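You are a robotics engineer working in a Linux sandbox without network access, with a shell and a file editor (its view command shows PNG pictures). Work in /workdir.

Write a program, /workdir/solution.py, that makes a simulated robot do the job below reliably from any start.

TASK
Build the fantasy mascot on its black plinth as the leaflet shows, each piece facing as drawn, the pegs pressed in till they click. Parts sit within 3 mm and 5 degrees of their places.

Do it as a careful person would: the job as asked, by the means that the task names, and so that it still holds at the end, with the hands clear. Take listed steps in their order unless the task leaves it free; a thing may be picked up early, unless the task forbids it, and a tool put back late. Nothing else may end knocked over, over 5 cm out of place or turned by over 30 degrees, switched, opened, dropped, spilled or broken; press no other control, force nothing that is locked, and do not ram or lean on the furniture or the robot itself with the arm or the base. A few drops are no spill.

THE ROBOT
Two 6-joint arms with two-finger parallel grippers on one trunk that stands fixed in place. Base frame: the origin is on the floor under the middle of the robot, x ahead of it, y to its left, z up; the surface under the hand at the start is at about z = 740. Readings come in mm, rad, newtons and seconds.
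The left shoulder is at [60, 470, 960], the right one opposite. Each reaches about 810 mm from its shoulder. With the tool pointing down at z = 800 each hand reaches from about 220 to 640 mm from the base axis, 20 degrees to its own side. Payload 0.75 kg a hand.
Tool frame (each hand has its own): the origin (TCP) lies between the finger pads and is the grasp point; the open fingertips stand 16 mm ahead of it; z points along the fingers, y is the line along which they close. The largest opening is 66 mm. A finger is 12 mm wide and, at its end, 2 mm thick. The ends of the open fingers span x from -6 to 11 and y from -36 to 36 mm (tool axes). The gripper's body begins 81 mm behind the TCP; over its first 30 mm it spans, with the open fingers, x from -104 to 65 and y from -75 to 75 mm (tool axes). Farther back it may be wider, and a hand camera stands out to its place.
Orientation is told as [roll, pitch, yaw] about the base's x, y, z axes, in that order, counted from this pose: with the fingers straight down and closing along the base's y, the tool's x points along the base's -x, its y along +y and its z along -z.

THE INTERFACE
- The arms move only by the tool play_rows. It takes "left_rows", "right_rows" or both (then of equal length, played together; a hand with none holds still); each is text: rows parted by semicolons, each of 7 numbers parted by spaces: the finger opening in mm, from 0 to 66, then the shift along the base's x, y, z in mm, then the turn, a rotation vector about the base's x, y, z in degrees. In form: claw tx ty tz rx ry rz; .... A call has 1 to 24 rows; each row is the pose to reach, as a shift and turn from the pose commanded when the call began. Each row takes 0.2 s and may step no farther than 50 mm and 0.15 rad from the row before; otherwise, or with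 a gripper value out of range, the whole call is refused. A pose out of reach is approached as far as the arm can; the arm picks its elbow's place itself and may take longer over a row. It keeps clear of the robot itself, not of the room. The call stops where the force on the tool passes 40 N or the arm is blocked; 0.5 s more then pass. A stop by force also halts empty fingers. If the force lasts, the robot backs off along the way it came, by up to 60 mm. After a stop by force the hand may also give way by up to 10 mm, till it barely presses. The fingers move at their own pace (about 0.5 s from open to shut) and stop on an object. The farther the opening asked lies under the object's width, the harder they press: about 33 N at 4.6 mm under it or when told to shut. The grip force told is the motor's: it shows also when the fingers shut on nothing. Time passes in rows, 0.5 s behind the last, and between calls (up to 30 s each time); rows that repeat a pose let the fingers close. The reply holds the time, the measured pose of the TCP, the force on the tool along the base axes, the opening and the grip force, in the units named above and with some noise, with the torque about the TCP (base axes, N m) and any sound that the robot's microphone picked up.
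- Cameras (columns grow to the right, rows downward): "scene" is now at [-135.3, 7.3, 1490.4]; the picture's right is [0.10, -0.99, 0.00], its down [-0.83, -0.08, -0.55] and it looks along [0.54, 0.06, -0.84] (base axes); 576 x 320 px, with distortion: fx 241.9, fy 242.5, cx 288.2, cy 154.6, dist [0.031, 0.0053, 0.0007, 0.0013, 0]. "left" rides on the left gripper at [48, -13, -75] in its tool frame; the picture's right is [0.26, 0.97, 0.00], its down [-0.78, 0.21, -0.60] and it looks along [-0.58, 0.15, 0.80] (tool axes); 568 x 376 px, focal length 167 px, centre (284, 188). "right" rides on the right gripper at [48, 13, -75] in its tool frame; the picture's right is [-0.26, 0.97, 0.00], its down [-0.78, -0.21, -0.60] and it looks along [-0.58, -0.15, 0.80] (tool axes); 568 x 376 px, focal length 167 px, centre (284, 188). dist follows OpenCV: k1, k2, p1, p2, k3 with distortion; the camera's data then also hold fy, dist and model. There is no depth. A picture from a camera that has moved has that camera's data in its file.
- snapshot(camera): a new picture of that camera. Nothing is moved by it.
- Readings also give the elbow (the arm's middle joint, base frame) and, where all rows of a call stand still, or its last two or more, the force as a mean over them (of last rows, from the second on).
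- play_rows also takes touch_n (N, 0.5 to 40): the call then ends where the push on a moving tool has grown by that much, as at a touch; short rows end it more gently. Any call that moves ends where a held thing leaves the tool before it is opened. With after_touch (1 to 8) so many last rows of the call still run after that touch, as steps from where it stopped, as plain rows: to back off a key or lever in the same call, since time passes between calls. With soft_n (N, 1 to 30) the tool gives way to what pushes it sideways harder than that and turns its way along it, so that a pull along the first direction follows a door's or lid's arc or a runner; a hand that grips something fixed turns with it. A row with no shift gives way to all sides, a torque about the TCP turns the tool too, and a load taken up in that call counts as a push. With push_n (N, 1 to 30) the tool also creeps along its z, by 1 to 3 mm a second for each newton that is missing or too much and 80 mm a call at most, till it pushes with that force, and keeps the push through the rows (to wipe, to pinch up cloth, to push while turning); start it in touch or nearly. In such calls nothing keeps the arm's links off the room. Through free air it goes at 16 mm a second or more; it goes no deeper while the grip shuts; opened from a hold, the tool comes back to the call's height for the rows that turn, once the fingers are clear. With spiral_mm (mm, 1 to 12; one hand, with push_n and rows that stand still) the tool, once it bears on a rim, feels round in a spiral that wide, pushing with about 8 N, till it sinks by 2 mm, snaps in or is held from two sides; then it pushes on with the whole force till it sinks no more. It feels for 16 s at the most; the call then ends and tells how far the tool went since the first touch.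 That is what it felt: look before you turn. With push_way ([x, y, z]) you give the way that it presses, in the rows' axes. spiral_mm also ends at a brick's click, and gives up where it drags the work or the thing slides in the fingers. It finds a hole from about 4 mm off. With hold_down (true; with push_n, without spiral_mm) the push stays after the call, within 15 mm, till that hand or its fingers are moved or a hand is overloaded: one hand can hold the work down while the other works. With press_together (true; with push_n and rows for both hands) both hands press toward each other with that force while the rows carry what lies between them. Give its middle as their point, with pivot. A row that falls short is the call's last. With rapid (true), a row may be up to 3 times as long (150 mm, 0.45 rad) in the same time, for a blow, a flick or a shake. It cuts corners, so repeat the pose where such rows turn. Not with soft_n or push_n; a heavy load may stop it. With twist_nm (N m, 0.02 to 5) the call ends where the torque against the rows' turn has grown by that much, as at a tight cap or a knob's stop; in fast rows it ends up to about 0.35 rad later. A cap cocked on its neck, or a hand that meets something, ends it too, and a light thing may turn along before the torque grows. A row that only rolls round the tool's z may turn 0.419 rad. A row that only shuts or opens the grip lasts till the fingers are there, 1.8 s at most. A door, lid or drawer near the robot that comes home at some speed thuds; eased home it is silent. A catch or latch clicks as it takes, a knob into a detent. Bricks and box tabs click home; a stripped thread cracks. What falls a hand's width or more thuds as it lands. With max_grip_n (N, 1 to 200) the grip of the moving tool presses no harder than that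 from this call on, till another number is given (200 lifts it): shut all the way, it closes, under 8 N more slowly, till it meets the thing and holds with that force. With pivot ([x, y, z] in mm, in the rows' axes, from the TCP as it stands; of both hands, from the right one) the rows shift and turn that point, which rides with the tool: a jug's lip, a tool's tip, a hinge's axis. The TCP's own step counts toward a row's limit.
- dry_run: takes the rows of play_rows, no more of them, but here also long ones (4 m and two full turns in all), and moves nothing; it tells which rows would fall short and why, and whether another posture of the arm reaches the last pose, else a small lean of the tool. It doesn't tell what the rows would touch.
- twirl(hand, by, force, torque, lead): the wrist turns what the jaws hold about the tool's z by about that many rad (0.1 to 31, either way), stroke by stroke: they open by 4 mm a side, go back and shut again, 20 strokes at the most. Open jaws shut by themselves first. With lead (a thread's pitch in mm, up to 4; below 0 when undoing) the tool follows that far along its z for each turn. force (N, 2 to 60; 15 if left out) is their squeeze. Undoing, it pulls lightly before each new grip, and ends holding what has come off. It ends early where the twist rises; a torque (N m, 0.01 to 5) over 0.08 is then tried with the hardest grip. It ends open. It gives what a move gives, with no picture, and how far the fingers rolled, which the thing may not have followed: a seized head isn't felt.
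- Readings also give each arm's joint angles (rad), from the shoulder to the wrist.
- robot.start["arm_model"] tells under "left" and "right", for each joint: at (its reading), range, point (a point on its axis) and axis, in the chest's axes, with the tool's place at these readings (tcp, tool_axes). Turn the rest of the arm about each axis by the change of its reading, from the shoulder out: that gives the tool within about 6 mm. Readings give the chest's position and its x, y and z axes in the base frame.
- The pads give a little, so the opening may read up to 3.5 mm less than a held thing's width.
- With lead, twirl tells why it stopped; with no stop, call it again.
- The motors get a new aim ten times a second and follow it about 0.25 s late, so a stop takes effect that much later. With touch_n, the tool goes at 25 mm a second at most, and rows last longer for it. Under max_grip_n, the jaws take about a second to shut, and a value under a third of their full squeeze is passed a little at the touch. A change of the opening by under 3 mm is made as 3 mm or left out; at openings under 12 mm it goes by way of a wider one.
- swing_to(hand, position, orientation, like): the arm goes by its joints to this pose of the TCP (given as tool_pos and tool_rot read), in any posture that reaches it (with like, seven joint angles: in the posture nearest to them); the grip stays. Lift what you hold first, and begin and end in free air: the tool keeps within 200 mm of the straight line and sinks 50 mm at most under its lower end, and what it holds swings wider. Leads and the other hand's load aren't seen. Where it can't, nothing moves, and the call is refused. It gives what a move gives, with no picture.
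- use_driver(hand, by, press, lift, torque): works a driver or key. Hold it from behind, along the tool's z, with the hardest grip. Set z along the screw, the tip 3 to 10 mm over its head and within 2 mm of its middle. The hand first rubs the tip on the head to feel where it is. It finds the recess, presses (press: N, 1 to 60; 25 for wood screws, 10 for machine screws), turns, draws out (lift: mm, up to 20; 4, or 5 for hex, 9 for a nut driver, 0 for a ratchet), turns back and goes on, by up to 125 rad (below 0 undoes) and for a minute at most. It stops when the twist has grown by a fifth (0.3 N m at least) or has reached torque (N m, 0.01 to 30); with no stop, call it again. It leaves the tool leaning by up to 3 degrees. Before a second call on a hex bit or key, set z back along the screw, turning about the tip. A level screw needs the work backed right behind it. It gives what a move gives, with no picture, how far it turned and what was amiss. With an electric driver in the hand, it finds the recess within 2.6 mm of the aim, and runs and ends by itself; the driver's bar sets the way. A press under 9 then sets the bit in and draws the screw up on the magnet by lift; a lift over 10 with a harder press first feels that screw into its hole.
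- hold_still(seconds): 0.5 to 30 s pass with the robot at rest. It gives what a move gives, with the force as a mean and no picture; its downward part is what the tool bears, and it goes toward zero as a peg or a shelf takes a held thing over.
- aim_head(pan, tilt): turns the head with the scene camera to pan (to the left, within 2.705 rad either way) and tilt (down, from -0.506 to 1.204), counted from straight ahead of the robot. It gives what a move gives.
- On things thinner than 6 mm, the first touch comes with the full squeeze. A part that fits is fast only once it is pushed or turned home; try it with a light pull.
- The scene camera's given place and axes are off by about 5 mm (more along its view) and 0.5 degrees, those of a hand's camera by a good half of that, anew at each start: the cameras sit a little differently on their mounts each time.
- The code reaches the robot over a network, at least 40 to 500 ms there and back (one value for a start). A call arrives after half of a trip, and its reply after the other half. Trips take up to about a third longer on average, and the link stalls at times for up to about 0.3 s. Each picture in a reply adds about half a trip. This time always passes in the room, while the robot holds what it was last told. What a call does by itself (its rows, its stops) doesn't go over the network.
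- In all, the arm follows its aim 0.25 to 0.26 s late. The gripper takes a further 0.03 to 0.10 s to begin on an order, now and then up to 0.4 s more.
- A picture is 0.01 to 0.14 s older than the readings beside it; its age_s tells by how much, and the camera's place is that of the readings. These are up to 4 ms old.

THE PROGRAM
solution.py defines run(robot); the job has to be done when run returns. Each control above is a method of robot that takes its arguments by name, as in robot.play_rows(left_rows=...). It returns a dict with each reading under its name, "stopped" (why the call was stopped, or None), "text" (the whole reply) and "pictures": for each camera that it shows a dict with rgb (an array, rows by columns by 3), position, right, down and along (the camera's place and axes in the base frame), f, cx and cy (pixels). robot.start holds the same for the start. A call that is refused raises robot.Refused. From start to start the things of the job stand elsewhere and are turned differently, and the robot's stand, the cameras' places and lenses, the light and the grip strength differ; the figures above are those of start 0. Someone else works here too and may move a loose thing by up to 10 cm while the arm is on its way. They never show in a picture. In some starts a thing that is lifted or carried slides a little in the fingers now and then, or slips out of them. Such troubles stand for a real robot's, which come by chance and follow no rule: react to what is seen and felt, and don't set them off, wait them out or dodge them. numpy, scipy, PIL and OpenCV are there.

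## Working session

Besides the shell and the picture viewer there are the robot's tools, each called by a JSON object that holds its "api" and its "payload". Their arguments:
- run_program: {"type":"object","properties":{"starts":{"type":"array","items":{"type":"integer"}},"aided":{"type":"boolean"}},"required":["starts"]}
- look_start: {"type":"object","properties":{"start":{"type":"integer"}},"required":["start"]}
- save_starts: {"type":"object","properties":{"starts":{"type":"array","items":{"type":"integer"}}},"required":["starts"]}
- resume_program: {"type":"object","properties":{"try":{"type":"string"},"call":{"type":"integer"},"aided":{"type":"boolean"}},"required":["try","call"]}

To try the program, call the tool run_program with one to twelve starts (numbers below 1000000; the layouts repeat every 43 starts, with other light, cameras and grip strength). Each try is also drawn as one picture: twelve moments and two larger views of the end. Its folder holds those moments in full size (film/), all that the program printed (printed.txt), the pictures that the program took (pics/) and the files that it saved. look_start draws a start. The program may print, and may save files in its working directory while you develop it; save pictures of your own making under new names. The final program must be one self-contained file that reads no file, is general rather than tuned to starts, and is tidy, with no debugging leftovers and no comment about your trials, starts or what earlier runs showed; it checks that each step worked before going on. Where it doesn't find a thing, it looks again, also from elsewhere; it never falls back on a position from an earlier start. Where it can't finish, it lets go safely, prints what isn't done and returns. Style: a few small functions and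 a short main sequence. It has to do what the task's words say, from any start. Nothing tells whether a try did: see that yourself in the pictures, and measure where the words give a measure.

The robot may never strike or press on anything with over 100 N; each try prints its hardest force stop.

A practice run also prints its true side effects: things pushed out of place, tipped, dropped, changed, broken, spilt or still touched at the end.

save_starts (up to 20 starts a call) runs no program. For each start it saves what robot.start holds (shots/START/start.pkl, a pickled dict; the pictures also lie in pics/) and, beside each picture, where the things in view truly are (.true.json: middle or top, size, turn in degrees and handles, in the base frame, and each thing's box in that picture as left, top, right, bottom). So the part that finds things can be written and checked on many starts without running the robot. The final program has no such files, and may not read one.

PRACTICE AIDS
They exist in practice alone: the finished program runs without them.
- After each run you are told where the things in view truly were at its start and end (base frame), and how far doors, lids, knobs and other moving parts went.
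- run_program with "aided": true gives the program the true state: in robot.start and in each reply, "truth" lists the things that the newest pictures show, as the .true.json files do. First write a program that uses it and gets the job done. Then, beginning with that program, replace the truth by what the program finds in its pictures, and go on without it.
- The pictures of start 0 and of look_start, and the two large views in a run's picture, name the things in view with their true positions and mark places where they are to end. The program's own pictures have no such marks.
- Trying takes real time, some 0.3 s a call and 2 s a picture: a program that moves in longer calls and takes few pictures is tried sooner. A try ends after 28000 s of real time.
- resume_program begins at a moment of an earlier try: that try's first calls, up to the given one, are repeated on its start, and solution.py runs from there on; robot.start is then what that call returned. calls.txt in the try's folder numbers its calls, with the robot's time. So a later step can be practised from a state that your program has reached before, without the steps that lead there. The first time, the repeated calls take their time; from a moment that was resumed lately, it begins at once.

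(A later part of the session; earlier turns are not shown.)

```bash
cd /workdir && cat solution.py && cat exp_drag.py && wc -l src/*.py && ls runs | tail -20
```

```text
import sys; sys.path.insert(0,"/workdir")
from exp_drag import run
import dev
from dev import *
def drag_test(w,t,arm,tilt,way,deep,spot=None):
    pts=t.points(1.);m=t.middle if spot is None else spot
    near=pts[norm(pts[:,:2]-m[:2])<8];top=near[near[:,2].argmax()]
    pk=fingertips(np.tile(top,(4000,1)))
    pk=pk._replace(cost=((np.degrees(np.arccos(-pk.G[:,2,2]))-tilt)/8)**2+0*pk.cost)
    pk=pk.plus(strain(arm,pk,pose())+strain(arm,pk,shift(*way))).varied(80)
    pk=pk.plus(crowding(Obstacles(w,[t]),arm,pk,pose())[0]);g=pk.take([pk.cost.argmin()])
    say('DRAG plan',describe(t),tell(g));g=g._replace(G=inv(t.T)@g.G)
    come_to_loose(w,arm,t,g);T=t.T@g.G[0];before=t.T
    for _ in range(2): steer(arm,shift(z=8)@T,.4)
    f0=arm.force
    glide(arm,shift(z=-deep)@T,pace=.1);say('  pressed',change(T,arm.tool),arm.force-f0)
    glide(arm,shift(*way)@shift(z=-deep)@T,pace=.12);say('  dragged',(arm.tool[:3,3]-T[:3,3]).round(1),arm.force-f0)
    glide(arm,shift(z=35)@arm.tool,pace=.3)
    t.T=shift(*way)@before;kind=t.kind;m0=apply(before,middle_of(kind));find_again(w,t)
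    u=min((u for u in w.things if u.kind==kind),key=lambda u:norm(u.middle-m0))
    say('DRAG result',way,(apply(u.T,middle_of(kind))-m0).round(1),'turn',np.degrees(turn_of(u.T[:3,:3]@before[:3,:3].T)).round())
    return u
def run(robot):
    w=revive('/workdir/runs/045_start98/survey.pkl',robot);L,R=w.arms
    get=lambda k,p:min((t for t in w.things if t.kind==k),key=lambda t:norm(t.middle[:2]-p))
    for k,p,arm,tilt,way,deep in(('left wing',(363,-273),R,5,(0,-35,0),3),('left wing',(363,-273),R,35,(-30,0,0),3),('right ear',(440,-470),R,30,(-30,0,0),3),
        ('tail',(492,212),L,30,(-20,25,0),3),('left horn',(332,-444),R,30,(30,0,0),3),('front leg',(323,137),L,20,(0,-35,0),3)):
        try: drag_test(w,get(k,p),arm,tilt,np.array(way,float),deep)
        except (Trouble,ValueError) as e: say('TROUBLE',k,e);clear_hands(w)
    87 src/a_geo.py
   117 src/b_parts.py
   138 src/c_model.py
   122 src/d_compare.py
    60 src/e_kin.py
   102 src/f_arm.py
    94 src/g_world.py
   173 src/h_view.py
   167 src/i_find.py
   273 src/k_move.py
    72 src/l_survey.py
   254 src/m_search.py
   128 src/n_grasp.py
   169 src/o_plan.py
   252 src/p_hands.py
   279 src/q_seat.py
   161 src/r_free.py
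   179 src/s_main.py
  2827 total
038_start0
039_start0
039_start32
040_start0
040_start19
041_start12
041_start17
041_start21
041_start5
042_start21
043_start43
043_start48
044_start44
044_start45
045_start102
045_start107
045_start111
045_start114
045_start91
045_start98
```

```bash
cd /workdir && cat src/r_free.py
```

```text
# ---------------------------------------------------------------- freeing a piece that is hard to get at


def pushes(thing, count):
    """Strokes of a fingertip along the table that move a piece: their starts, their shifts and the piece's moves."""
    points = thing.points() * [1, 1, 0]
    middle, tree = points.mean(0), cKDTree(points)
    ways = spin(2, RANDOM.uniform(-np.pi, np.pi, count))[:, 0]
    starts = RANDOM.choice(points, count) - ways * RANDOM.uniform(6, 50, (count, 1))
    strokes, moves = ways * RANDOM.uniform(20, 85, (count, 1)), pose(p=0 * ways)
    for share in np.linspace(0, 1, 40):
        tips = np.einsum('nij,ni->nj', moves[:, :3, :3], starts + share * strokes - moves[:, :3, 3])
        gaps, nearest = tree.query(tips)
        normals, levers = unit(points[nearest] - tips), points[nearest] - middle
        forces = unit(normals + .4 * np.einsum('nij,ni->nj', moves[:, :3, :3], ways))
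        turns = np.cross(levers, forces) / (.7 * points.var(0).sum())
        amounts = np.maximum(5 - gaps, 0) / np.maximum(((forces + np.cross(turns, levers)) * normals).sum(1), .5)
        moves = moves @ shift(*middle) @ step_pose(np.c_[forces, turns] * amounts[:, None]) @ shift(*-middle)
    keep = (np.abs(tree.query(starts)[0] - 15) < 10) & (norm(apply(moves, middle) - middle) > 8)
    return starts[keep], strokes[keep], moves[keep]


def hardship(world, obstacles, thing, source=pinches_of):
    """The drawback of the better ways to lift a piece."""
    costs = [liftable(obstacles, arm, thing, source(thing.kind), 60).cost for arm in world.arms]
    return np.sort(np.r_[np.concatenate(costs), 30, 30, 30])[:3] @ [.7, .2, .1]


def outlook(world, obstacles, thing, poses):
    """For poses of a piece, the drawback of the way that is left to a pose from which it is easy to lift."""
    moves = upright(RANDOM.normal(size=(800, 3)) * [45, 45, 1], 0)
    goals = shift(*thing.middle) @ moves @ shift(*-thing.middle) @ thing.T
    goals = goals[room_at(obstacles, thing.kind, goals, 3) > 2][:200]
    drawbacks = [hardship(world, obstacles, Thing(thing.kind, T), grasps_of) for T in goals]
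    marks = RANDOM.choice(cloud(thing.kind, 4.)[0], 25)
    ways = cdist(*(apply(T, marks).reshape(-1, 75) / 5 for T in (poses, goals)))
    return (ways / 5 + drawbacks).min(1, initial=40)


def plan_pushes(world, thing):
    """Ways to push a piece along the table, each as its drawback, the piece and the deed."""
    floor, obstacles = floor_of(thing), Obstacles(world, [thing])
    starts, strokes, moves = pushes(thing, 4000)
    starts[:, 2], ends = floor + 2.5, moves @ thing.T
    free = np.flatnonzero((room_at(obstacles, thing.kind, ends, 2) > 1.5)
                          & (obstacles.gaps(np.c_[starts + 8 * UP, np.zeros(len(ends))][:, None], 5, 0) > 3))
    rough, which, plans = outlook(world, obstacles, thing, ends), np.resize(free, 40000), {}
    begin = fingertips(starts[which])
    end = begin._replace(G=pose(p=strokes[which]) @ begin.G)
    for arm in world.arms:
        costs = begin.cost + strain(arm, begin, pose(), floor) + strain(arm, end, pose(), floor)
        best = cheapest(costs / 3 + rough[which] + RANDOM.uniform(0, 6, len(costs)), 1500)
        if not len(best):
            continue
        costs = (costs[best] + crowding(Obstacles(world), arm, begin.take(best), pose(), floor)[0]
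                 + crowding(obstacles, arm, end.take(best), pose(), floor)[0]) / 3
        say('  pushes', arm.name, len(starts), len(free), len(best), np.isfinite(costs).sum())  # DEV
        for k in cheapest(costs + rough[which[best]], 25):
            i, stroke = best[k], which[best[k]]
            if (arm, stroke) not in plans:
                cost = costs[k] + 2 + min(hardship(world, obstacles, Thing(thing.kind, ends[stroke])), rough[stroke] + 10)
                start = begin.take([i])._replace(G=inv(thing.T) @ begin.G[[i]])
                plans[arm, stroke] = cost, thing, partial(push, world, arm, thing, start, strokes[stroke], ends[stroke])
    return list(plans.values())


def clear_hands(world, keep=False):
    """Lets go of what stands in the mascot, lays down or keeps what is carried, and takes the hands out of the way."""
    for arm in sorted(world.arms, key=lambda arm: arm.load is not None):
        with suppress(Trouble):
            if arm.load and (arm.load.seated or arm.load is arm.other.load):
                release(world, arm)
            elif arm.load:
                glide(arm, shift(z=RISE) @ arm.tool, pace=.3)
        with suppress(Trouble):
            if arm.load and not (keep and arm.opening > 1.5):
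                lay_down(world, arm)
        with suppress(Trouble):
            travel(world, arm, home(arm))


def views_of(world, place, distances):
    views, arms = [], [arm for arm in world.arms if not arm.load]
    for _ in range(3):
        view = look_at(world, arms, place, distances, [unit(place - view.C[:3, 3]) for view in views])
        views += [view] if view else []
    return views


def find_again(world, thing):
    """Looks for a loose piece where it was last, and round that place."""
    views = views_of(world, np.r_[thing.middle[:2], min(thing.middle[2], DECK)], (170, 230))
    if lowest_of(thing)[2] > DECK + 5 or not match(thing, views, (1.2, .004), (4, .1), *leeway(None, thing)):
        world.things = [other for other in world.things if other is not thing]
        take_stock(world, views)


def push(world, arm, thing, start, stroke, outcome):
    come_to_loose(world, arm, thing, start)
    T = thing.T @ start.G[0]
    for _ in range(2):
        steer(arm, T @ shift(z=-14), .4)
    glide(arm, T, shift(*stroke) @ T, pace=.15)
    steer(arm, shift(*stroke) @ T)
    thing.T = outcome
    glide(arm, shift(*-3 * unit(stroke)) @ arm.tool @ shift(z=-BACK), pace=.3)
    find_again(world, thing)
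    say('  PUSHED', stroke.round(), 'off', change(outcome, thing.T), describe(thing), thing in world.things)  # DEV


def set_aside(world, arm, thing, grasp):
    pick(world, thing, arm, grasp)
    lay_down(world, arm)


def plan_asides(world, thing, drawback):
    """Ways to set a piece down elsewhere, each as its drawback, the piece and the deed."""
    options = {arm: liftable(Obstacles(world, [thing]), arm, thing, pinches_of(thing.kind), 200) for arm in world.arms}
    return [(grasps.cost[i] + drawback, thing, partial(set_aside, world, arm, thing, grasps.take([i])))
            for arm, grasps in options.items() for i in cheapest(grasps.cost, 1)]


def best_move(world, thing):
    """The best way to make a piece easier to get at: pushing it, or setting it or a neighbour aside."""
    plans = [(np.inf, thing, None)] + plan_asides(world, thing, 7)
    if min(plan[0] for plan in plans) > 10:
        if lowest_of(thing)[2] < TABLE + 8 and not in_rack(world, lowest_of(thing)):
            plans += plan_pushes(world, thing)
        for other in world.things[1:]:
            if other is not thing and not other.seated and norm(other.middle - thing.middle) < 130:
                plans += plan_asides(world, other, 3 + hardship(world, Obstacles(world, [thing, other]), thing))
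    return min(plans, key=lambda plan: plan[0])


def hardest_piece(world, step):
    """Of the pieces for a step, the one that will be hardest to get at when its turn comes, and how hard."""
    earlier, coming = [seat.kind for seat in SEATS[:SEATS.index(step[0])]], blueprint(world)[:SEATS.index(step[-1])]
    found = []
    for thing in world.things:
        if any(seat.kind == thing.kind for seat in step) and not in_rack(world, lowest_of(thing)):
            gone = [other for other in world.things if other.kind in earlier + [thing.kind]]
            found.append((thing, hardship(world, Obstacles(world, gone, coming=coming), thing, grasps_of)))
    return max(found, key=lambda pair: pair[1], default=(None, 0))


def clear_site(world):
    """Moves the pieces that are hard to get at, while the mascot is not yet in the way."""
    for step in STEPS:
        for _ in range(4 + len(step)):
            thing, later = hardest_piece(world, step)
            cost, moved, deed = best_move(world, thing) if later > 7 else (np.inf, None, None)
            say('SITE', describe(thing), later, cost, deed and (deed.func.__name__, deed.args[1].name, moved.kind)) if later > 7 else 0  # DEV
            if cost > later + 2:
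                break
            try:
                deed()
            except (Trouble, ValueError):
                trouble_dump(world, sys.exc_info()[1])  # DEV
                clear_hands(world)
                with suppress(Trouble, ValueError):
                    find_again(world, moved)
```

{"api": "resume_program", "payload": {"try": "045_start98", "call": 178}}

```text
start 98: the program ran to its end; ended at 416 s after 82 calls; force stops 0; side effects: none; picture: runs/046_start98/film.png
truly, at the start (base frame, mm): mascot plinth middle [515.0, -20.0, 751.0], turned -90.0 degrees; mascot body middle [393.0, 167.0, 773.0], turned -85.0 degrees; front leg middle [323.0, 137.0, 749.0], turned 75.0 degrees; front leg middle [666.0, 357.0, 749.0], turned -166.0 degrees; big hind leg middle [713.0, 325.0, 750.0], turned -4.0 degrees; big hind leg middle [414.0, -56.0, 750.0], turned -167.0 degrees; back spine middle [501.0, -168.0, 771.0], turned -93.0 degrees; back spine middle [498.0, -209.0, 771.0], turned 87.0 degrees; back spine middle [497.0, -255.0, 771.0], turned -3.0 degrees; back spine middle [493.0, -300.0, 771.0], turned -93.0 degrees; back spine middle [491.0, -341.0, 771.0], turned 87.0 degrees; ruffed neck middle [705.0, 249.0, 757.0], turned -32.0 degrees; curved tail middle [492.0, 212.0, 748.0], turned 7.0 degrees; left wing middle [363.0, -273.0, 744.0], turned 62.0 degrees; right wing middle [646.0, 12.0, 747.0], turned -129.0 degrees; mascot head middle [521.0, 460.0, 761.0], turned -135.0 degrees
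truly, at the end (base frame, mm): mascot plinth middle [515.0, -20.0, 751.0], turned -90.0 degrees; mascot body middle [393.0, 167.0, 773.0], turned -85.0 degrees; front leg middle [323.0, 137.0, 749.0], turned 75.0 degrees; front leg middle [666.0, 357.0, 749.0], turned -166.0 degrees; big hind leg middle [713.0, 325.0, 750.0], turned -4.0 degrees; big hind leg middle [414.0, -56.0, 750.0], turned -167.0 degrees; back spine middle [497.0, -255.0, 771.0], turned -3.0 degrees; back spine middle [493.0, -300.0, 771.0], turned -93.0 degrees; back spine middle [491.0, -341.0, 771.0], turned 87.0 degrees; ruffed neck middle [705.0, 249.0, 757.0], turned -32.0 degrees; curved tail middle [492.0, 212.0, 748.0], turned 7.0 degrees; left wing middle [359.0, -273.0, 744.0], turned 62.0 degrees; right wing middle [646.0, 12.0, 747.0], turned -129.0 degrees; mascot head middle [521.0, 460.0, 761.0], turned -135.0 degrees; tail flame middle [328.0, -169.0, 747.0], turned 28.0 degrees; left horn middle [331.0, -445.0, 744.0], turned 19.0 degrees
```

```bash
cd /workdir && ./lg 046_start98 0 9999 "DRAG|pressed|dragged|TROUBLE" 60 220
```

```text
[0 1] DRAG plan left wing [358.2 -269.9 744.3] yaw 62 tilt 75 low 740.2 cost 0.0 at [359. -274. 758.] z [-0.08 0.03 -1. ] y [-0.96 -0.27 0.07] w 0 p 0 wedge 0.00
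[275 1] pressed [-0.2 -1.1 1.2] mm [0.2 -0. -0. ] deg [0.6 0.7 12.5]
[278 1] dragged [-0.5 -35.5 -3.1] [8.1 5.8 -3.3]
[292 6] DRAG result [0. -35. 0.] [0.7 -0.8 1.1] turn [-0. -0. -0.]
[292 6] DRAG plan left wing [358.3 -270.8 744.3] yaw 62 tilt 75 low 740.3 cost 0.0 at [360. -271. 759.] z [-0.27 -0.51 -0.82] y [0.87 0.24 -0.44] w 0 p 0 wedge 0.00
[304 6] pressed [0.5 1. 1. ] mm [-0.1 0.1 -0. ] deg [-7.7 -6.4 8.6]
[307 6] dragged [-26.4 -1.1 0.6] [7.1 4.3 0.6]
[314 11] DRAG result [-30. 0. 0.] [-3.5 -0.5 1.4] turn [0. -1. 0.]
[314 11] DRAG plan right ear [453. -457.5 745. ] yaw -12 tilt 102 low 738.8 cost 0.0 at [447. -449. 755.] z [0.12 -0.49 -0.87] y [0.21 0.86 -0.46] w 0 p 0 wedge 0.00
[328 11] pressed [-0.9 1.9 1.6] mm [-0.1 -0.3 0. ] deg [-5.4 0.1 7. ]
[331 11] dragged [-29.6 -0.3 -3.2] [6.1 2.9 -4.2]
[346 14] DRAG result [-30. 0. 0.] [0.7 0.2 0.7] turn [1. 2. 12.]
[346 14] DRAG plan tail [485.1 214.4 747.3] yaw 8 tilt 92 low 738.6 cost 0.0 at [490. 217. 764.] z [0.04 -0.5 -0.87] y [-0.36 -0.81 0.45] w 0 p 0 wedge 0.00
[355 15] TROUBLE tail the tail is not where it was
[366 15] DRAG plan left horn [329. -441.4 745.9] yaw 21 tilt 102 low 741.2 cost 0.0 at [335. -438. 760.] z [-0.11 -0.49 -0.87] y [-0.85 -0.41 0.34] w 0 p 0 wedge 0.00
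[375 15] pressed [-0.2 -0.6 2.2] mm [0.3 0.4 0. ] deg [-2.1 1.5 7.9]
[377 15] dragged [29.5 0.5 -4. ] [-8.2 -1.2 1.4]
[391 18] DRAG result [30. 0. 0.] [0.3 -0.9 0.3] turn [1. -3. -1.]
[391 18] DRAG plan front leg [316.2 140.6 748.1] yaw 76 tilt 90 low 738.8 cost 0.0 at [323. 141. 762.] z [0.27 0.21 -0.94] y [-0.57 -0.75 -0.33] w 0 p 0 wedge 0.00
[404 18] pressed [1.8 0.5 -0.4] mm [-0.2 0.5 0. ] deg [-1. 1.2 12.1]
[406 18] dragged [-1.3 -35. -3.8] [-3.9 8.1 2.8]
[416 22] DRAG result [0. -35. 0.] [0.2 -0.7 0.8] turn [0. -1. -0.]
```

```bash
cd /workdir && for s in 91 98 102 111; do echo == $s; ./lg 045_start$s 0 9999 "SITE|PUSHED|TROUBLE|LAY|pushes" 50 170; done
```

```text
== 91
[297 72] pushes right 1207 209 1500 0
[297 75] SITE right horn [652. -239.4 746.3] yaw -27 tilt 84 low 739.6 30.0 37.58259397020163 ('set_aside', 'right', 'right wing')
== 98
[268 54] pushes left 1332 613 1500 532
[268 60] SITE hind leg [705.9 327.8 747.7] yaw -4 tilt 89 low 737.6 30.0 5.269766912659247 ('push', 'left', 'hind leg')
[291 60] TROUBLE 180 the hind leg is not where it was ['clear_site', 'push', 'come_to_loose']
[309 75] pushes left 1343 652 1500 520
[309 79] SITE hind leg [705.8 327.9 747.7] yaw -4 tilt 89 low 737.6 30.0 4.917981778314243 ('push', 'left', 'hind leg')
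[359 82] PUSHED [48. 34. 0.] off [0. 0. 0.] mm [0. -0. -0.] deg hind leg [718.3 353.3 747.7] yaw 37 tilt 89 low 737.6 False
[359 90] pushes left 1311 1292 443 193
[359 92] SITE hind leg [754.9 357.3 747.3] yaw -11 tilt 89 low 737.3 30.0 6.519898803725237 ('push', 'left', 'hind leg')
[401 95] PUSHED [11. 83. 0.] off [0. -0. 0.] mm [-0. -0. -0.] deg hind leg [746.8 397.6 747.3] yaw -69 tilt 89 low 737.3 False
[401 102] pushes left 1318 1318 202 117
[401 104] SITE hind leg [777.6 424.5 747. ] yaw -34 tilt 89 low 737.0 30.0 6.377556286203896 ('push', 'left', 'hind leg')
[433 106] PUSHED [-15. 66. 0.] off [-7.2 -0.6 -11.1] mm [-0.9 14.1 1. ] deg hind leg [791.5 444.3 746.6] yaw -92 tilt 89 low 736.7 True
[433 117] pushes right 1213 1132 1500 351
[433 121] SITE left ear [614.7 -54.6 746.1] yaw 137 tilt 102 low 740.0 30.0 10.934970446986224 ('push', 'right', 'left ear')
[484 124] PUSHED [-28. -10. 0.] off [0. -0. 0.] mm [0. 0. -0.] deg left ear [595.2 -61.5 746.1] yaw 100 tilt 102 low 740.0 False
[484 130] pushes right 1225 967 1135 228
[484 133] SITE left ear [603.8 -43.9 745.2] yaw 34 tilt 101 low 739.1 30.0 6.45104860868573 ('push', 'right', 'left ear')
[530 136] PUSHED [14. -45. 0.] off [0. 0. 0.] mm [0. -0. -0.] deg left ear [614.9 -55.6 745.2] yaw 85 tilt 101 low 739.1 False
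[530 142] pushes right 1291 1010 1500 229
[530 145] SITE left ear [599.6 -54.5 744.8] yaw 118 tilt 102 low 738.6 30.0 9.027812791373938 ('push', 'right', 'left ear')
[559 146] PUSHED [7. -35. 0.] off [-2.3 3.2 -7.4] mm [16.1 0.3 -3.1] deg left ear [590.5 -75.2 744.1] yaw 116 tilt 102 low 738.0 True
[559 152] pushes right 1291 610 1500 178
[559 154] SITE left ear [590.5 -75.2 744.1] yaw 116 tilt 102 low 738.0 30.0 12.232219078460801 ('push', 'right', 'left ear')
[596 155] PUSHED [-16. 43. 0.] off [-0.8 -5.1 -4.3] mm [-8.9 -0.3 2.2] deg left ear [591.7 -71. 744.1] yaw 109 tilt 102 low 737.9 True
[596 162] pushes right 1232 728 1500 153
[596 165] SITE left ear [591.7 -71. 744.1] yaw 109 tilt 102 low 737.9 30.0 10.851777431837771 ('push', 'right', 'left ear')
[638 167] PUSHED [-7. -35. 0.] off [0. -0. 0.] mm [0. 0. 0.] deg left ear [581.2 -90. 744.1] yaw 107 tilt 102 low 737.9 False
[638 172] pushes right 1196 814 1500 189
[638 174] SITE left ear [604.3 -84.2 744.7] yaw 167 tilt 102 low 738.5 30.0 9.578299736495655 ('push', 'right', 'left ear')
[667 176] PUSHED [1. -33. 0.] off [0. 17.9 5. ] mm [36. 2.4 -7.9] deg left ear [614.2 -92.1 744.8] yaw -151 tilt 102 low 738.6 True
[667 181] pushes left 1018 624 885 50
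[667 183] pushes right 1018 624 36 0
[667 183] SITE right wing [638.6 15.5 746.3] yaw -129 tilt 112 low 739.1 30.0 33.31113815632604 ('push', 'left', 'right wing')
== 102
[262 63] pushes left 1241 7 1500 110
[262 66] SITE tail [425.8 250.5 745.3] yaw 166 tilt 93 low 736.6 7.4138591772250235 5.013754433342152 ('push', 'left', 'tail')
[325 70] PUSHED [-4. -81. 0.] off [-0. -0. 0.] mm [-0. 0. 0.] deg tail [410.7 232.4 745.3] yaw 178 tilt 93 low 736.6 False
[325 100] pushes right 1203 3 1500 169
[325 104] SITE right horn [349.4 -226.7 744.9] yaw 164 tilt 82 low 739.0 11.46416181315565 3.9179136697388683 ('push', 'right', 'right horn')
[384 107] PUSHED [-19. -81. 0.] off [-0. 0. 0.] mm [-0. 0. -0.] deg right horn [326.1 -248.9 744.9] yaw 175 tilt 82 low 739.0 False
[384 131] pushes right 1209 0 1500 0
[384 134] SITE right horn [351.3 -248. 745.2] yaw 165 tilt 82 low 739.4 16.57614688712348 21.928543824429195 ('set_aside', 'right', 'right horn')
[384 141] pushes right 1236 230 1500 44
[384 142] SITE right ear [596.1 -178.2 741.7] yaw 116 tilt 81 low 737.1 30.0 13.865626411389783 ('push', 'right', 'right ear')
[436 144] PUSHED [5. 81. 0.] off [-2.1 9. -9.9] mm [15.3 0.9 -1.2] deg right ear [606.5 -158.7 742.3] yaw 96 tilt 82 low 738.2 True
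[436 150] pushes right 1219 648 1500 463
[436 151] SITE right ear [606.5 -158.7 742.3] yaw 96 tilt 82 low 738.2 12.74450418996425 9.221421618166119 ('push', 'right', 'right ear')
[470 153] PUSHED [42. -63. 0.] off [0. -0. 0.] mm [0. -0. 0.] deg right ear [627.9 -192.1 742.3] yaw 24 tilt 82 low 738.2 False
[470 159] pushes right 1221 623 1500 540
[470 161] SITE right ear [605.1 -171.1 742.8] yaw 87 tilt 83 low 738.7 9.80997502827394 8.11743257971252 ('push', 'right', 'right ear')
[511 164] PUSHED [32. -75. 0.] off [-0. 0. 0.] mm [-0. 0. 0.] deg right ear [628.4 -221.7 742.8] yaw 19 tilt 83 low 738.7 False
[511 169] pushes right 1199 630 1500 549
[511 171] SITE right ear [605.4 -171.3 742.2] yaw 80 tilt 82 low 738.2 8.993371674816236 8.062620634388837 ('push', 'right', 'right ear')
[552 173] PUSHED [22. -52. 0.] off [0. 0. 0.] mm [0. 0. 0.] deg right ear [620.3 -203.2 742.2] yaw 22 tilt 82 low 738.2 False
[552 178] pushes right 1171 631 1500 511
[552 180] SITE right ear [605.2 -172.1 743.7] yaw 82 tilt 82 low 739.7 9.425187009678098 8.053923183099222 ('push', 'right', 'right ear')
[588 182] PUSHED [22. -65. 0.] off [0. -0. 0.] mm [-0. 0. -0.] deg right ear [623.2 -203.7 743.7] yaw 35 tilt 82 low 739.7 False
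[588 188] pushes right 1219 563 1500 715
[588 189] SITE right ear [630. -181. 740.8] yaw 105 tilt 82 low 736.5 30.0 8.522428525337002 ('push', 'right', 'right ear')
[624 191] PUSHED [0. -84. 0.] off [0. 0. 0.] mm [-0. 0. -0.] deg right ear [608.4 -223.6 740.8] yaw 99 tilt 82 low 736.5 False
[624 198] SITE right wing [633.8 39.8 744.8] yaw 113 tilt 112 low 737.5 30.0 14.60028146425292 ('set_aside', 'right', 'hind leg')
[652 200] LAY [5.472] hind leg [306.7 -333.9 749.8] yaw -11 tilt 89 low 739.9
[667 206] SITE right wing [633.8 39.8 744.8] yaw 113 tilt 112 low 737.5 30.0 13.923501889681496 ('set_aside', 'left', 'front leg')
[684 209] LAY [2.705] front leg [376. 462.6 748.9] yaw 164 tilt 90 low 739.9
[700 215] SITE right wing [633.8 39.8 744.8] yaw 113 tilt 112 low 737.5 30.0 14.804552565654458 ('set_aside', 'right', 'right wing')
[715 216] TROUBLE 345 the arm was stopped ['clear_site', 'set_aside', 'pick', 'take_hold', 'steer', 'glide', 'follow']
[734 223] pushes left 1077 16 370 107
[734 223] SITE right wing [641.2 38.9 744.1] yaw 133 tilt 113 low 736.7 30.0 11.106999422659927 ('push', 'left', 'right wing')
[747 224] TROUBLE 356 the right wing is not where it was ['clear_site', 'push', 'come_to_loose']
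[764 230] pushes left 964 14 211 67
[764 231] SITE right wing [641.3 38.9 744.1] yaw 133 tilt 113 low 736.7 30.0 10.948757081672957 ('push', 'left', 'right wing')
[794 236] PUSHED [-26. -61. 0.] off [-23.4 2.3 5.6] mm [-0.2 10.6 -4.3] deg right wing [636.6 7. 744.1] yaw 168 tilt 113 low 736.7 True
[794 241] pushes left 965 34 1 0
[794 241] SITE right wing [636.6 7. 744.1] yaw 168 tilt 113 low 736.7 30.0 20.218257748742595 ('set_aside', 'right', 'right wing')
[826 241] TROUBLE 389 the fingers missed the right wing ['clear_site', 'set_aside', 'pick', 'take_hold']
== 111
[254 62] pushes right 1257 112 1500 494
[254 66] SITE right horn [625.4 -296.3 745.5] yaw -94 tilt 81 low 739.9 30.0 3.5131629287308033 ('push', 'right', 'right horn')
[306 68] PUSHED [-48. -45. 0.] off [-3.8 1.8 6.5] mm [-19.6 -23.8 34.3] deg right horn [619.5 -311.8 748.5] yaw -78 tilt 87 low 739.3 True
[306 79] pushes right 980 508 1355 281
[306 80] SITE right wing [680.3 -110.5 747.2] yaw -36 tilt 112 low 739.9 30.0 32.68965167392786 ('push', 'right', 'right wing')
```

```bash
cd /workdir && cat src/n_grasp.py src/o_plan.py
```

```text
# ---------------------------------------------------------------- ways to hold a piece

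PAD_MIDDLE = 4.
# How far from its middle a heavy piece can be held without swinging.
BALANCE = {'body': 14, 'head': 30}


class Grasps(namedtuple('Grasps', 'G width passage wedge cost skew')):
    """Poses of the tool in a piece's frame, the widths held, the widths that the fingers pass, how much
    the width grows if the fingers slide down, their drawbacks, and how they are turned off square."""

    def take(self, chosen):
        return Grasps(*(field[chosen] for field in self))

    def plus(self, cost):
        return self._replace(cost=self.cost + cost).take(np.isfinite(cost))

    def varied(self, count):
        """The best grasps, no two of them alike."""
        marks = np.c_[self.G[:, :3, 3] / 7, self.G[:, :3, :3].reshape(-1, 9) / .45]
        order, chosen = np.argsort(self.cost), []
        while len(order) and len(chosen) < count:
            chosen.append(order[0])
            order = order[norm(marks[order] - marks[order[0]]) > 1]
        return self.take(np.array(chosen, int))


def fingertips(places):
    """Random poses of the shut hand in which its tips end on places."""
    bearings, rolls, heights = RANDOM.uniform([-np.pi, -np.pi, .52], [np.pi, np.pi, 1], (len(places), 3)).T
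    R = spin(2, bearings) @ spin(1, np.arccos(heights)) @ DOWN @ spin(2, rolls)
    G = pose(R, places + np.outer(np.abs(R[:, 2, :2]) @ [6, 2], UP)) @ shift(-PAD_MIDDLE, 0, -16)
    return Grasps(G, *np.zeros((3, len(G))), 3 - 3 * heights, 0 * places)


def stations(kind):
    """Frames along a piece and its pegs: z runs along it, y is a line for the fingers to close on."""
    part = part_of(kind)
    rings = skin(part, np.linspace(0, 1, 200)[:, None], np.arange(4) * part['repeats'] / 4)
    line, wide = rings[:, ::2].mean(1), max(rings[100, :2] - rings[100, 2:], key=norm)
    length = np.r_[0, np.cumsum(norm(np.diff(line, axis=0)))]
    frames = []
    for i in np.searchsorted(length, np.arange(4, length[-1] - 4, 3 + length[-1] / 25)):
        along = unit(line[i + 1] - line[i - 1])
        for z in [along] + [UP] * int(.5 < along[2] < .97):
            y = unit(np.cross(z, wide))
            frames += list(pose(np.c_[np.cross(y, z), y, z] @ spin(2, np.arange(12) * np.pi / 12), line[i]))
    for x, y, root, tip, _ in part.get('pegs', ()):
        frames += [pose(spin(2, k * np.pi / 2), [x, y, z]) for k in range(2) for z in np.linspace(root, tip, 9)[4:7]]
    return frames


def pad_spots(margin):
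    """Points (x, how far it lies back, z) of a finger's inner face, with a margin round it."""
    z = np.minimum(np.r_[20, 14, 12, 10, 8, 6, 4, 1, -2, -6:-60:-5], 16 + margin)
    x0, x1, back, _ = finger_section(z)
    return np.vstack([np.c_[x0 - margin + (x1 - x0 + 2 * margin) * k, back, z] for k in np.linspace(0, 1, 7)])


def relief(points, cell, places):
    """How far points stand out along +y and along -y at places (x, z)."""
    size = int(240 / cell)
    u, v = np.clip(points[:, ::2] / cell + size / 2 + .5, 0, size - 1).astype(int).T
    maps = np.full((2, size * size), -9, np.float32)
    for side, image in zip((1, -1), maps):
        np.maximum.at(image, v * size + u, side * points[:, 1].astype(np.float32))
    places = (places / cell + size / 2).astype(np.float32)
    return np.array([cv2.remap(image.reshape(size, size), places, None, cv2.INTER_LINEAR) for image in maps])


@lru_cache
def grasps_of(kind):
    """All grasps in which the pads meet a piece squarely. On keen edges it may tip over."""
    step = 2. if length_of(kind) > 150 else 1.
    angles, depths = np.array(list(product(np.arange(24) * np.pi / 12, (13, 10.5, 7, 2)))).T
    tools = pose(spin(1, angles)) @ pose(p=np.c_[-PAD_MIDDLE + 0 * depths, 0 * depths, -depths])
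    spots = np.array([pad_spots(margin) for margin in (0, 2.5, -2.5, 0)])
    places, found = apply(tools, spots.reshape(-1, 3))[..., ::2], []
    for frame in stations(kind):
        slid = places - np.outer(np.repeat([0, 0, 0, 5], spots.shape[1]), frame[2, :3:2])
        points = apply(inv(frame), cloud(kind, step)[0])
        heights = relief(points, 1.3 * step, slid).reshape(2, len(tools), 4, -1)
        pad = heights[:, :, 0] - spots[0, :, 1]
        reach, outer, inner, below = np.moveaxis((heights - spots[..., 1]).max(3), 2, 0)
        shares = np.maximum(pad - reach[..., None] + .4, 0)
        touch = shares @ spots[0] / shares.sum(2, keepdims=True)
        width, middle = reach.sum(0), (reach[0] - reach[1]) / 2
        passage = 2 * np.maximum(heights[0, :, :2].max((1, 2)) - middle, heights[1, :, :2].max((1, 2)) + middle)
        cost = (np.maximum(outer - reach, 0) ** 2).sum(0) + (np.maximum(width - inner.sum(0), 0) / .7) ** 2
        cost += (norm(touch[0] - touch[1]) / (2 + width / 8)) ** 2 + (np.maximum(8 - width, 0) / 3) ** 2
        cost += (np.maximum(np.abs(touch[..., 2].mean(0) - 3) - 4, 0) / 7) ** 2
        wedge = (below.sum(0) - width) / 5
        G = frame @ tools @ pose(p=np.outer(middle, [0, 1, 0]))
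        keen = np.clip(width / np.ptp(points[np.abs(points[:, 2]) < 3, 0]) - 2, 0, 1) * 3
        found.append([a[(cost < 3) & (passage < 62)] for a in (G, width, passage, wedge, cost + keen, 0 * G[:, 0, :3])])
    grasps = join(*found)
    tips = apply(inv(grasps.G), hull_of(kind)[::3] + middle_of(kind))
    grasps = grasps.take(~((tips[..., 2] < -60) & (np.abs(tips[..., 0]) < 70)).any(1))
    lever = norm(apply(inv(grasps.G), middle_of(kind))[:, ::2] - [PAD_MIDDLE, 3]) / BALANCE.get(kind, np.inf)
    grasps = grasps.plus(np.where(lever < 2.5, lever ** 2, np.inf))
    grasps = join(grasps, grasps._replace(G=grasps.G @ pose(spin(2, np.pi), [2 * PAD_MIDDLE, 0, 0])))
    from_camera = cKDTree(cloud(kind, 3.)[0]).query(apply(grasps.G, np.array([48, 0, -75])))[0]
    return grasps.plus(short_of(from_camera, 55, 28, 20))


def about_pads(turns):
    return pose(turn(turns), [PAD_MIDDLE, 0, 10]) @ shift(-PAD_MIDDLE, 0, -10)


@lru_cache
def pinches_of(kind):
    """The square grasps, and skewed ones that are good enough to carry a piece a little way."""
    square, count = grasps_of(kind), 20000
    odds = np.exp(-square.cost) / square.width
    grasps = square.take(RANDOM.choice(len(odds), count, p=odds / odds.sum()))
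    skew = RANDOM.uniform(-.6, .6, (count, 3)) * [1, 0, 1] * np.minimum(18 / grasps.width, 1)[:, None]
    G = grasps.G @ pose(p=RANDOM.uniform([-4, 0, -1.5], [4, 0, 0], (count, 3))) @ about_pads(skew)
    points, passages, misses = cloud(kind, 1.2 + length_of(kind) / 120)[0].astype(np.float32), [], []
    for some in np.split(inv(G).astype(np.float32), 200):
        x, y, z = np.moveaxis(some[:, :3, :3] @ points.T + some[:, :3, 3:], 1, 0)
        within = np.minimum(6 + .24 * (16 - z) - np.abs(x - PAD_MIDDLE), 16 - z)
        outer, inner = (np.array([((side * y + np.minimum(z, 0) / 7) * (within > margin)).max(1) for side in (1, -1)])
                        for margin in (-2, 1))
        passages += list(2 * (np.abs(y) * (within > -2)).max(1))
        misses += list(((outer - inner) ** 2).sum(0))
    passage = np.maximum(passages, grasps.passage)
    costs = 1.5 + (norm(skew) / .22) ** 2 + np.array(misses) / 3
    return join(square, grasps._replace(G=G, passage=passage, skew=skew).plus(np.where((costs < 14) & (passage < 62), costs, np.inf)))
# ---------------------------------------------------------------- planning the way of a piece

BACK, RISE, HAND_OVER = 42., 30., 2.5
PLAYS = np.array([8., 5.5, 3.])
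Seat = namedtuple('Seat', 'kind host place')
# The leaflet's steps: each piece with the one that it sits on, and its place on that.
SEATS = [Seat(*row) for row in (
    *[(kind, 'plinth', (x, y, 0)) for kind, x in (('front leg', -44), ('hind leg', 42)) for y in (-17, 17)],
    ('body', 'plinth', (.5, 0, 86.8)),
    *[('spine', 'body', (-29.5 + 19 * k, 0, z)) for k, z in enumerate((34.6, 37.4, 39, 39.6, 36.3))],
    ('tail', 'body', (65.8, 0, 29.7)), ('flame', 'tail', (23.9, 0, 64.9)),
    ('neck', 'body', (-58.1, 0, 30.8)), ('head', 'neck', (-28.1, 0, 58.8)),
    ('left horn', 'head', (5.6, -10, 22.7)), ('right horn', 'head', (5.6, 10, 22.7)),
    ('left ear', 'head', (31.2, -12, 23.8)), ('right ear', 'head', (31.2, 12, 23.8)),
    ('left wing', 'body', (-20.3, -17, 33)), ('right wing', 'body', (-20.3, 17, 33)))]
STEPS = [list(step) for _, step in groupby(SEATS, lambda seat: seat.kind.split()[-1])]
# Where a piece's joint lies in its own frame, if not at the origin.
JOINTS = {'body': (0, 0, -28.6), 'head': (16.4, 0, -18.8)}
# Where the fingertips may press on top of a piece.
SPOTS = {'body': [(-44, 0), (42, 0), (0, 0)], 'head': [(16.4, 0)]}


def host_of(world, seat):
    return next(thing for thing in world.things if thing.kind == seat.host)


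def goal_of(world, seat):
    return host_of(world, seat).T @ shift(*seat.place)


def blueprint(world):
    """The pieces as they will stand in the finished mascot, in the leaflet's order."""
    things = [world.plinth]
    for seat in SEATS:
        host = next(thing for thing in things if thing.kind == seat.host)
        things.append(Thing(seat.kind, host.T @ shift(*seat.place)))
    return things[1:]


def short_of(value, plenty, least, scale):
    """The drawback of a value that is less than plenty; infinite under the least."""
    return np.where(value >= least, (np.maximum(plenty - value, 0) / scale) ** 2, np.inf)


def cheapest(costs, count):
    """The indices of the least of the finite costs."""
    return np.argsort(costs)[:min(np.isfinite(costs).sum(), count)]


def strain(arm, grasps, T, floor=TABLE):
    """The drawback of the postures in which an arm comes to a piece at T, holds it and raises it."""
    tools = T @ grasps.G
    q = arm.joints_for(np.array([tools, tools @ shift(z=-BACK), shift(z=RISE) @ tools]))
    tips = tools[:, 2] @ [PAD_MIDDLE, 0, 16, 1] - np.abs(tools[:, 2, :2] * np.c_[6 + 0 * grasps.width, grasps.passage / 2 + 6]).sum(1)
    return short_of(slack(q).min(0), .25, 0, .15) + short_of(tips - floor, 1.5, -3, 1.5)


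def crowding(obstacles, arm, grasps, T, floor=None):
    """The drawback of the lack of room round a hand at a piece, and the best opening to come or go with.

    At a piece that lies on a floor, the fingers want more play and may brush the neighbours.
    """
    care, least, floor = (1, -3.5, floor) if floor else (.3, 0, TABLE)
    tools = T @ grasps.G
    lane = tools @ pose(p=np.outer([0, -12, -BACK], UP))[:, None]
    openings = np.clip(grasps.passage + 2 * PLAYS[:, None], 12, 66) * (grasps.passage > 0)
    shut = obstacles.gaps(placed(pose(p=np.outer([0, RISE / 2], UP))[:, None] @ tools, padded_hand(grasps.width)), 5, floor - 7)
    gaps = np.array([obstacles.gaps(placed(lane, padded_hand(opening)), 5, floor - 7).min(0) for opening in openings])
    costs = short_of(np.minimum(gaps, shut.min(0)), 5, least, 2.8) + care * short_of(openings - grasps.passage, 16 * (openings > 0), 0, 9)
    q = arm.joints_for(lane[::2])
    rest = np.minimum(obstacles.gaps(forearm_balls(arm.side, q), 25), 4 * trunk_gap(arm, q)).min(0)
    return costs.min(0) + short_of(rest, 25, 5, 20), openings[costs.argmin(0), np.arange(len(tools))]


def leverage(kind, grasps):
    """The drawback of pressing a piece in from beside its joint, from far above it, or where the fingers slide."""
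    lever = apply(grasps.G, np.array([PAD_MIDDLE, 0, 8])) - JOINTS.get(kind, 0)
    aside, above = norm(lever[:, :2]), lever[:, 2] + 8
    return (aside / 22) ** 2 + (np.maximum(aside - .3 * above, 0) / 10) ** 2 + (above / 80) ** 2 + (
        np.clip(.15 - grasps.wedge, 0, .4) / .2) ** 2


def seatable(obstacles, arm, kind, grasps, goal, count):
    """Those grasps in which an arm can seat a piece, with the drawbacks of that added."""
    grasps = grasps.plus(strain(arm, grasps, goal) + leverage(kind, grasps)).varied(count)
    return grasps.plus(crowding(obstacles, arm, grasps, goal)[0]) if len(grasps.cost) else grasps


def liftable(obstacles, arm, thing, grasps, count):
    """Those grasps in which an arm can lift a piece, with the drawbacks of that added."""
    floor = floor_of(thing)
    grasps = grasps.plus(strain(arm, grasps, thing.T, floor)).varied(count)
    return grasps.plus(crowding(obstacles, arm, grasps, thing.T, floor)[0]) if len(grasps.cost) else grasps


def clash(givers, takers):
    """For each pair of grasps, the drawback of both hands holding the piece at once."""
    def fingers(grasps):
        spans = [placed(grasps.G, hand_balls(opening)) for opening in (grasps.width, grasps.passage + 10)]
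        balls = np.concatenate([spans[0], spans[1][:, :-len(PALM)]], 1).astype(np.float32)
        balls[..., 3] += np.minimum(.35 * balls[..., 3], 5)
        return balls
    facing = givers.G[:, :3, 2] @ takers.G[:, :3, 2].T
    gaps, others = np.full(facing.shape, -1.), fingers(takers)
    for i, balls in enumerate(fingers(givers)):
        chosen = others[facing[i] < .5]
        between = cdist(chosen.reshape(-1, 4)[:, :3], balls[:, :3]) - balls[:, 3]
        gaps[i, facing[i] < .5] = (between.min(1).reshape(chosen.shape[:2]) - chosen[..., 3]).min(1)
    return short_of(gaps, 6, 1, 3.5) + short_of(-facing, 0, -.5, .5)


def takers(obstacles, arm, kind, goal, hand_overs):
    """The grasps with which an arm may take over a piece, with the drawbacks of all that follows."""
    grasps = grasps_of(kind)
    found = seatable(obstacles, arm, kind, grasps, goal, 250).varied(40)
    if hand_overs > 1:
        found = join(found, passed_on(grasps.varied(150), takers(obstacles, arm.other, kind, goal, 1)).varied(40))
    return found.plus(np.full(len(found.cost), HAND_OVER))


def passed_on(grasps, following):
    return grasps.plus((clash(grasps, following) + following.cost).min(1, initial=np.inf))


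def join(*lists):
    return Grasps(*(np.concatenate(fields) for fields in zip(*lists)))


def lowest_of(thing):
    points = thing.points()
    return points[points[:, 2].argmin()]


def in_rack(world, points):
    """Which points lie within a rack."""
    return np.any([(points @ planes[:, :3].T + planes[:, 3]).max(-1) < -3
                   for planes in world.blocks()[:len(world.racks)]], 0)


def floor_of(thing):
    """The table's height at a piece."""
    low = lowest_of(thing)[2]
    return low if low < TABLE + 4 else TABLE


def unlike(grasps, tried):
    """The grasps with a drawback for being like ones that were tried."""
    return grasps.plus(sum(np.exp(-norm(grasps.G[:, :3, 3] - G[:3, 3]) ** 2 / 200 - norm(grasps.G[:, :3, 2] - G[:3, 2]) ** 2)
                           * 3 * (grasps.G[:, :3, 1] @ G[:3, 1]) ** 2 for G in tried) + 0 * grasps.cost)


def plan_picks(world, thing, goal, tried=()):
    """Ways to pick a piece up, each as its drawback, the arm and the grasp."""
    obstacles, floor, plans = Obstacles(world, [thing]), floor_of(thing), []
    for hand_overs, arm in product((0, 1, 2), world.arms):
        if min([plan[0] for plan in plans], default=np.inf) < hand_overs * HAND_OVER + 1.5:
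            break
        grasps = grasps_of(thing.kind)
        grasps = unlike(grasps.plus(2 * grasps.cost * in_rack(world, lowest_of(thing))), tried)
        grasps = grasps.plus(strain(arm, grasps, thing.T, floor))
        if hand_overs == 0:
            grasps = seatable(obstacles, arm, thing.kind, grasps, goal, 200)
        grasps = grasps.varied(200)
        if len(grasps.cost):
            grasps = grasps.plus(crowding(obstacles, arm, grasps, thing.T, floor)[0]).varied(30)
        if hand_overs and len(grasps.cost):
            grasps = passed_on(grasps, takers(obstacles, arm.other, thing.kind, goal, hand_overs))
        plans += [(grasps.cost[i], arm, grasps.take([i]), hand_overs) for i in np.argsort(grasps.cost)[:4]]
    return sorted(plans, key=lambda plan: plan[0])
```

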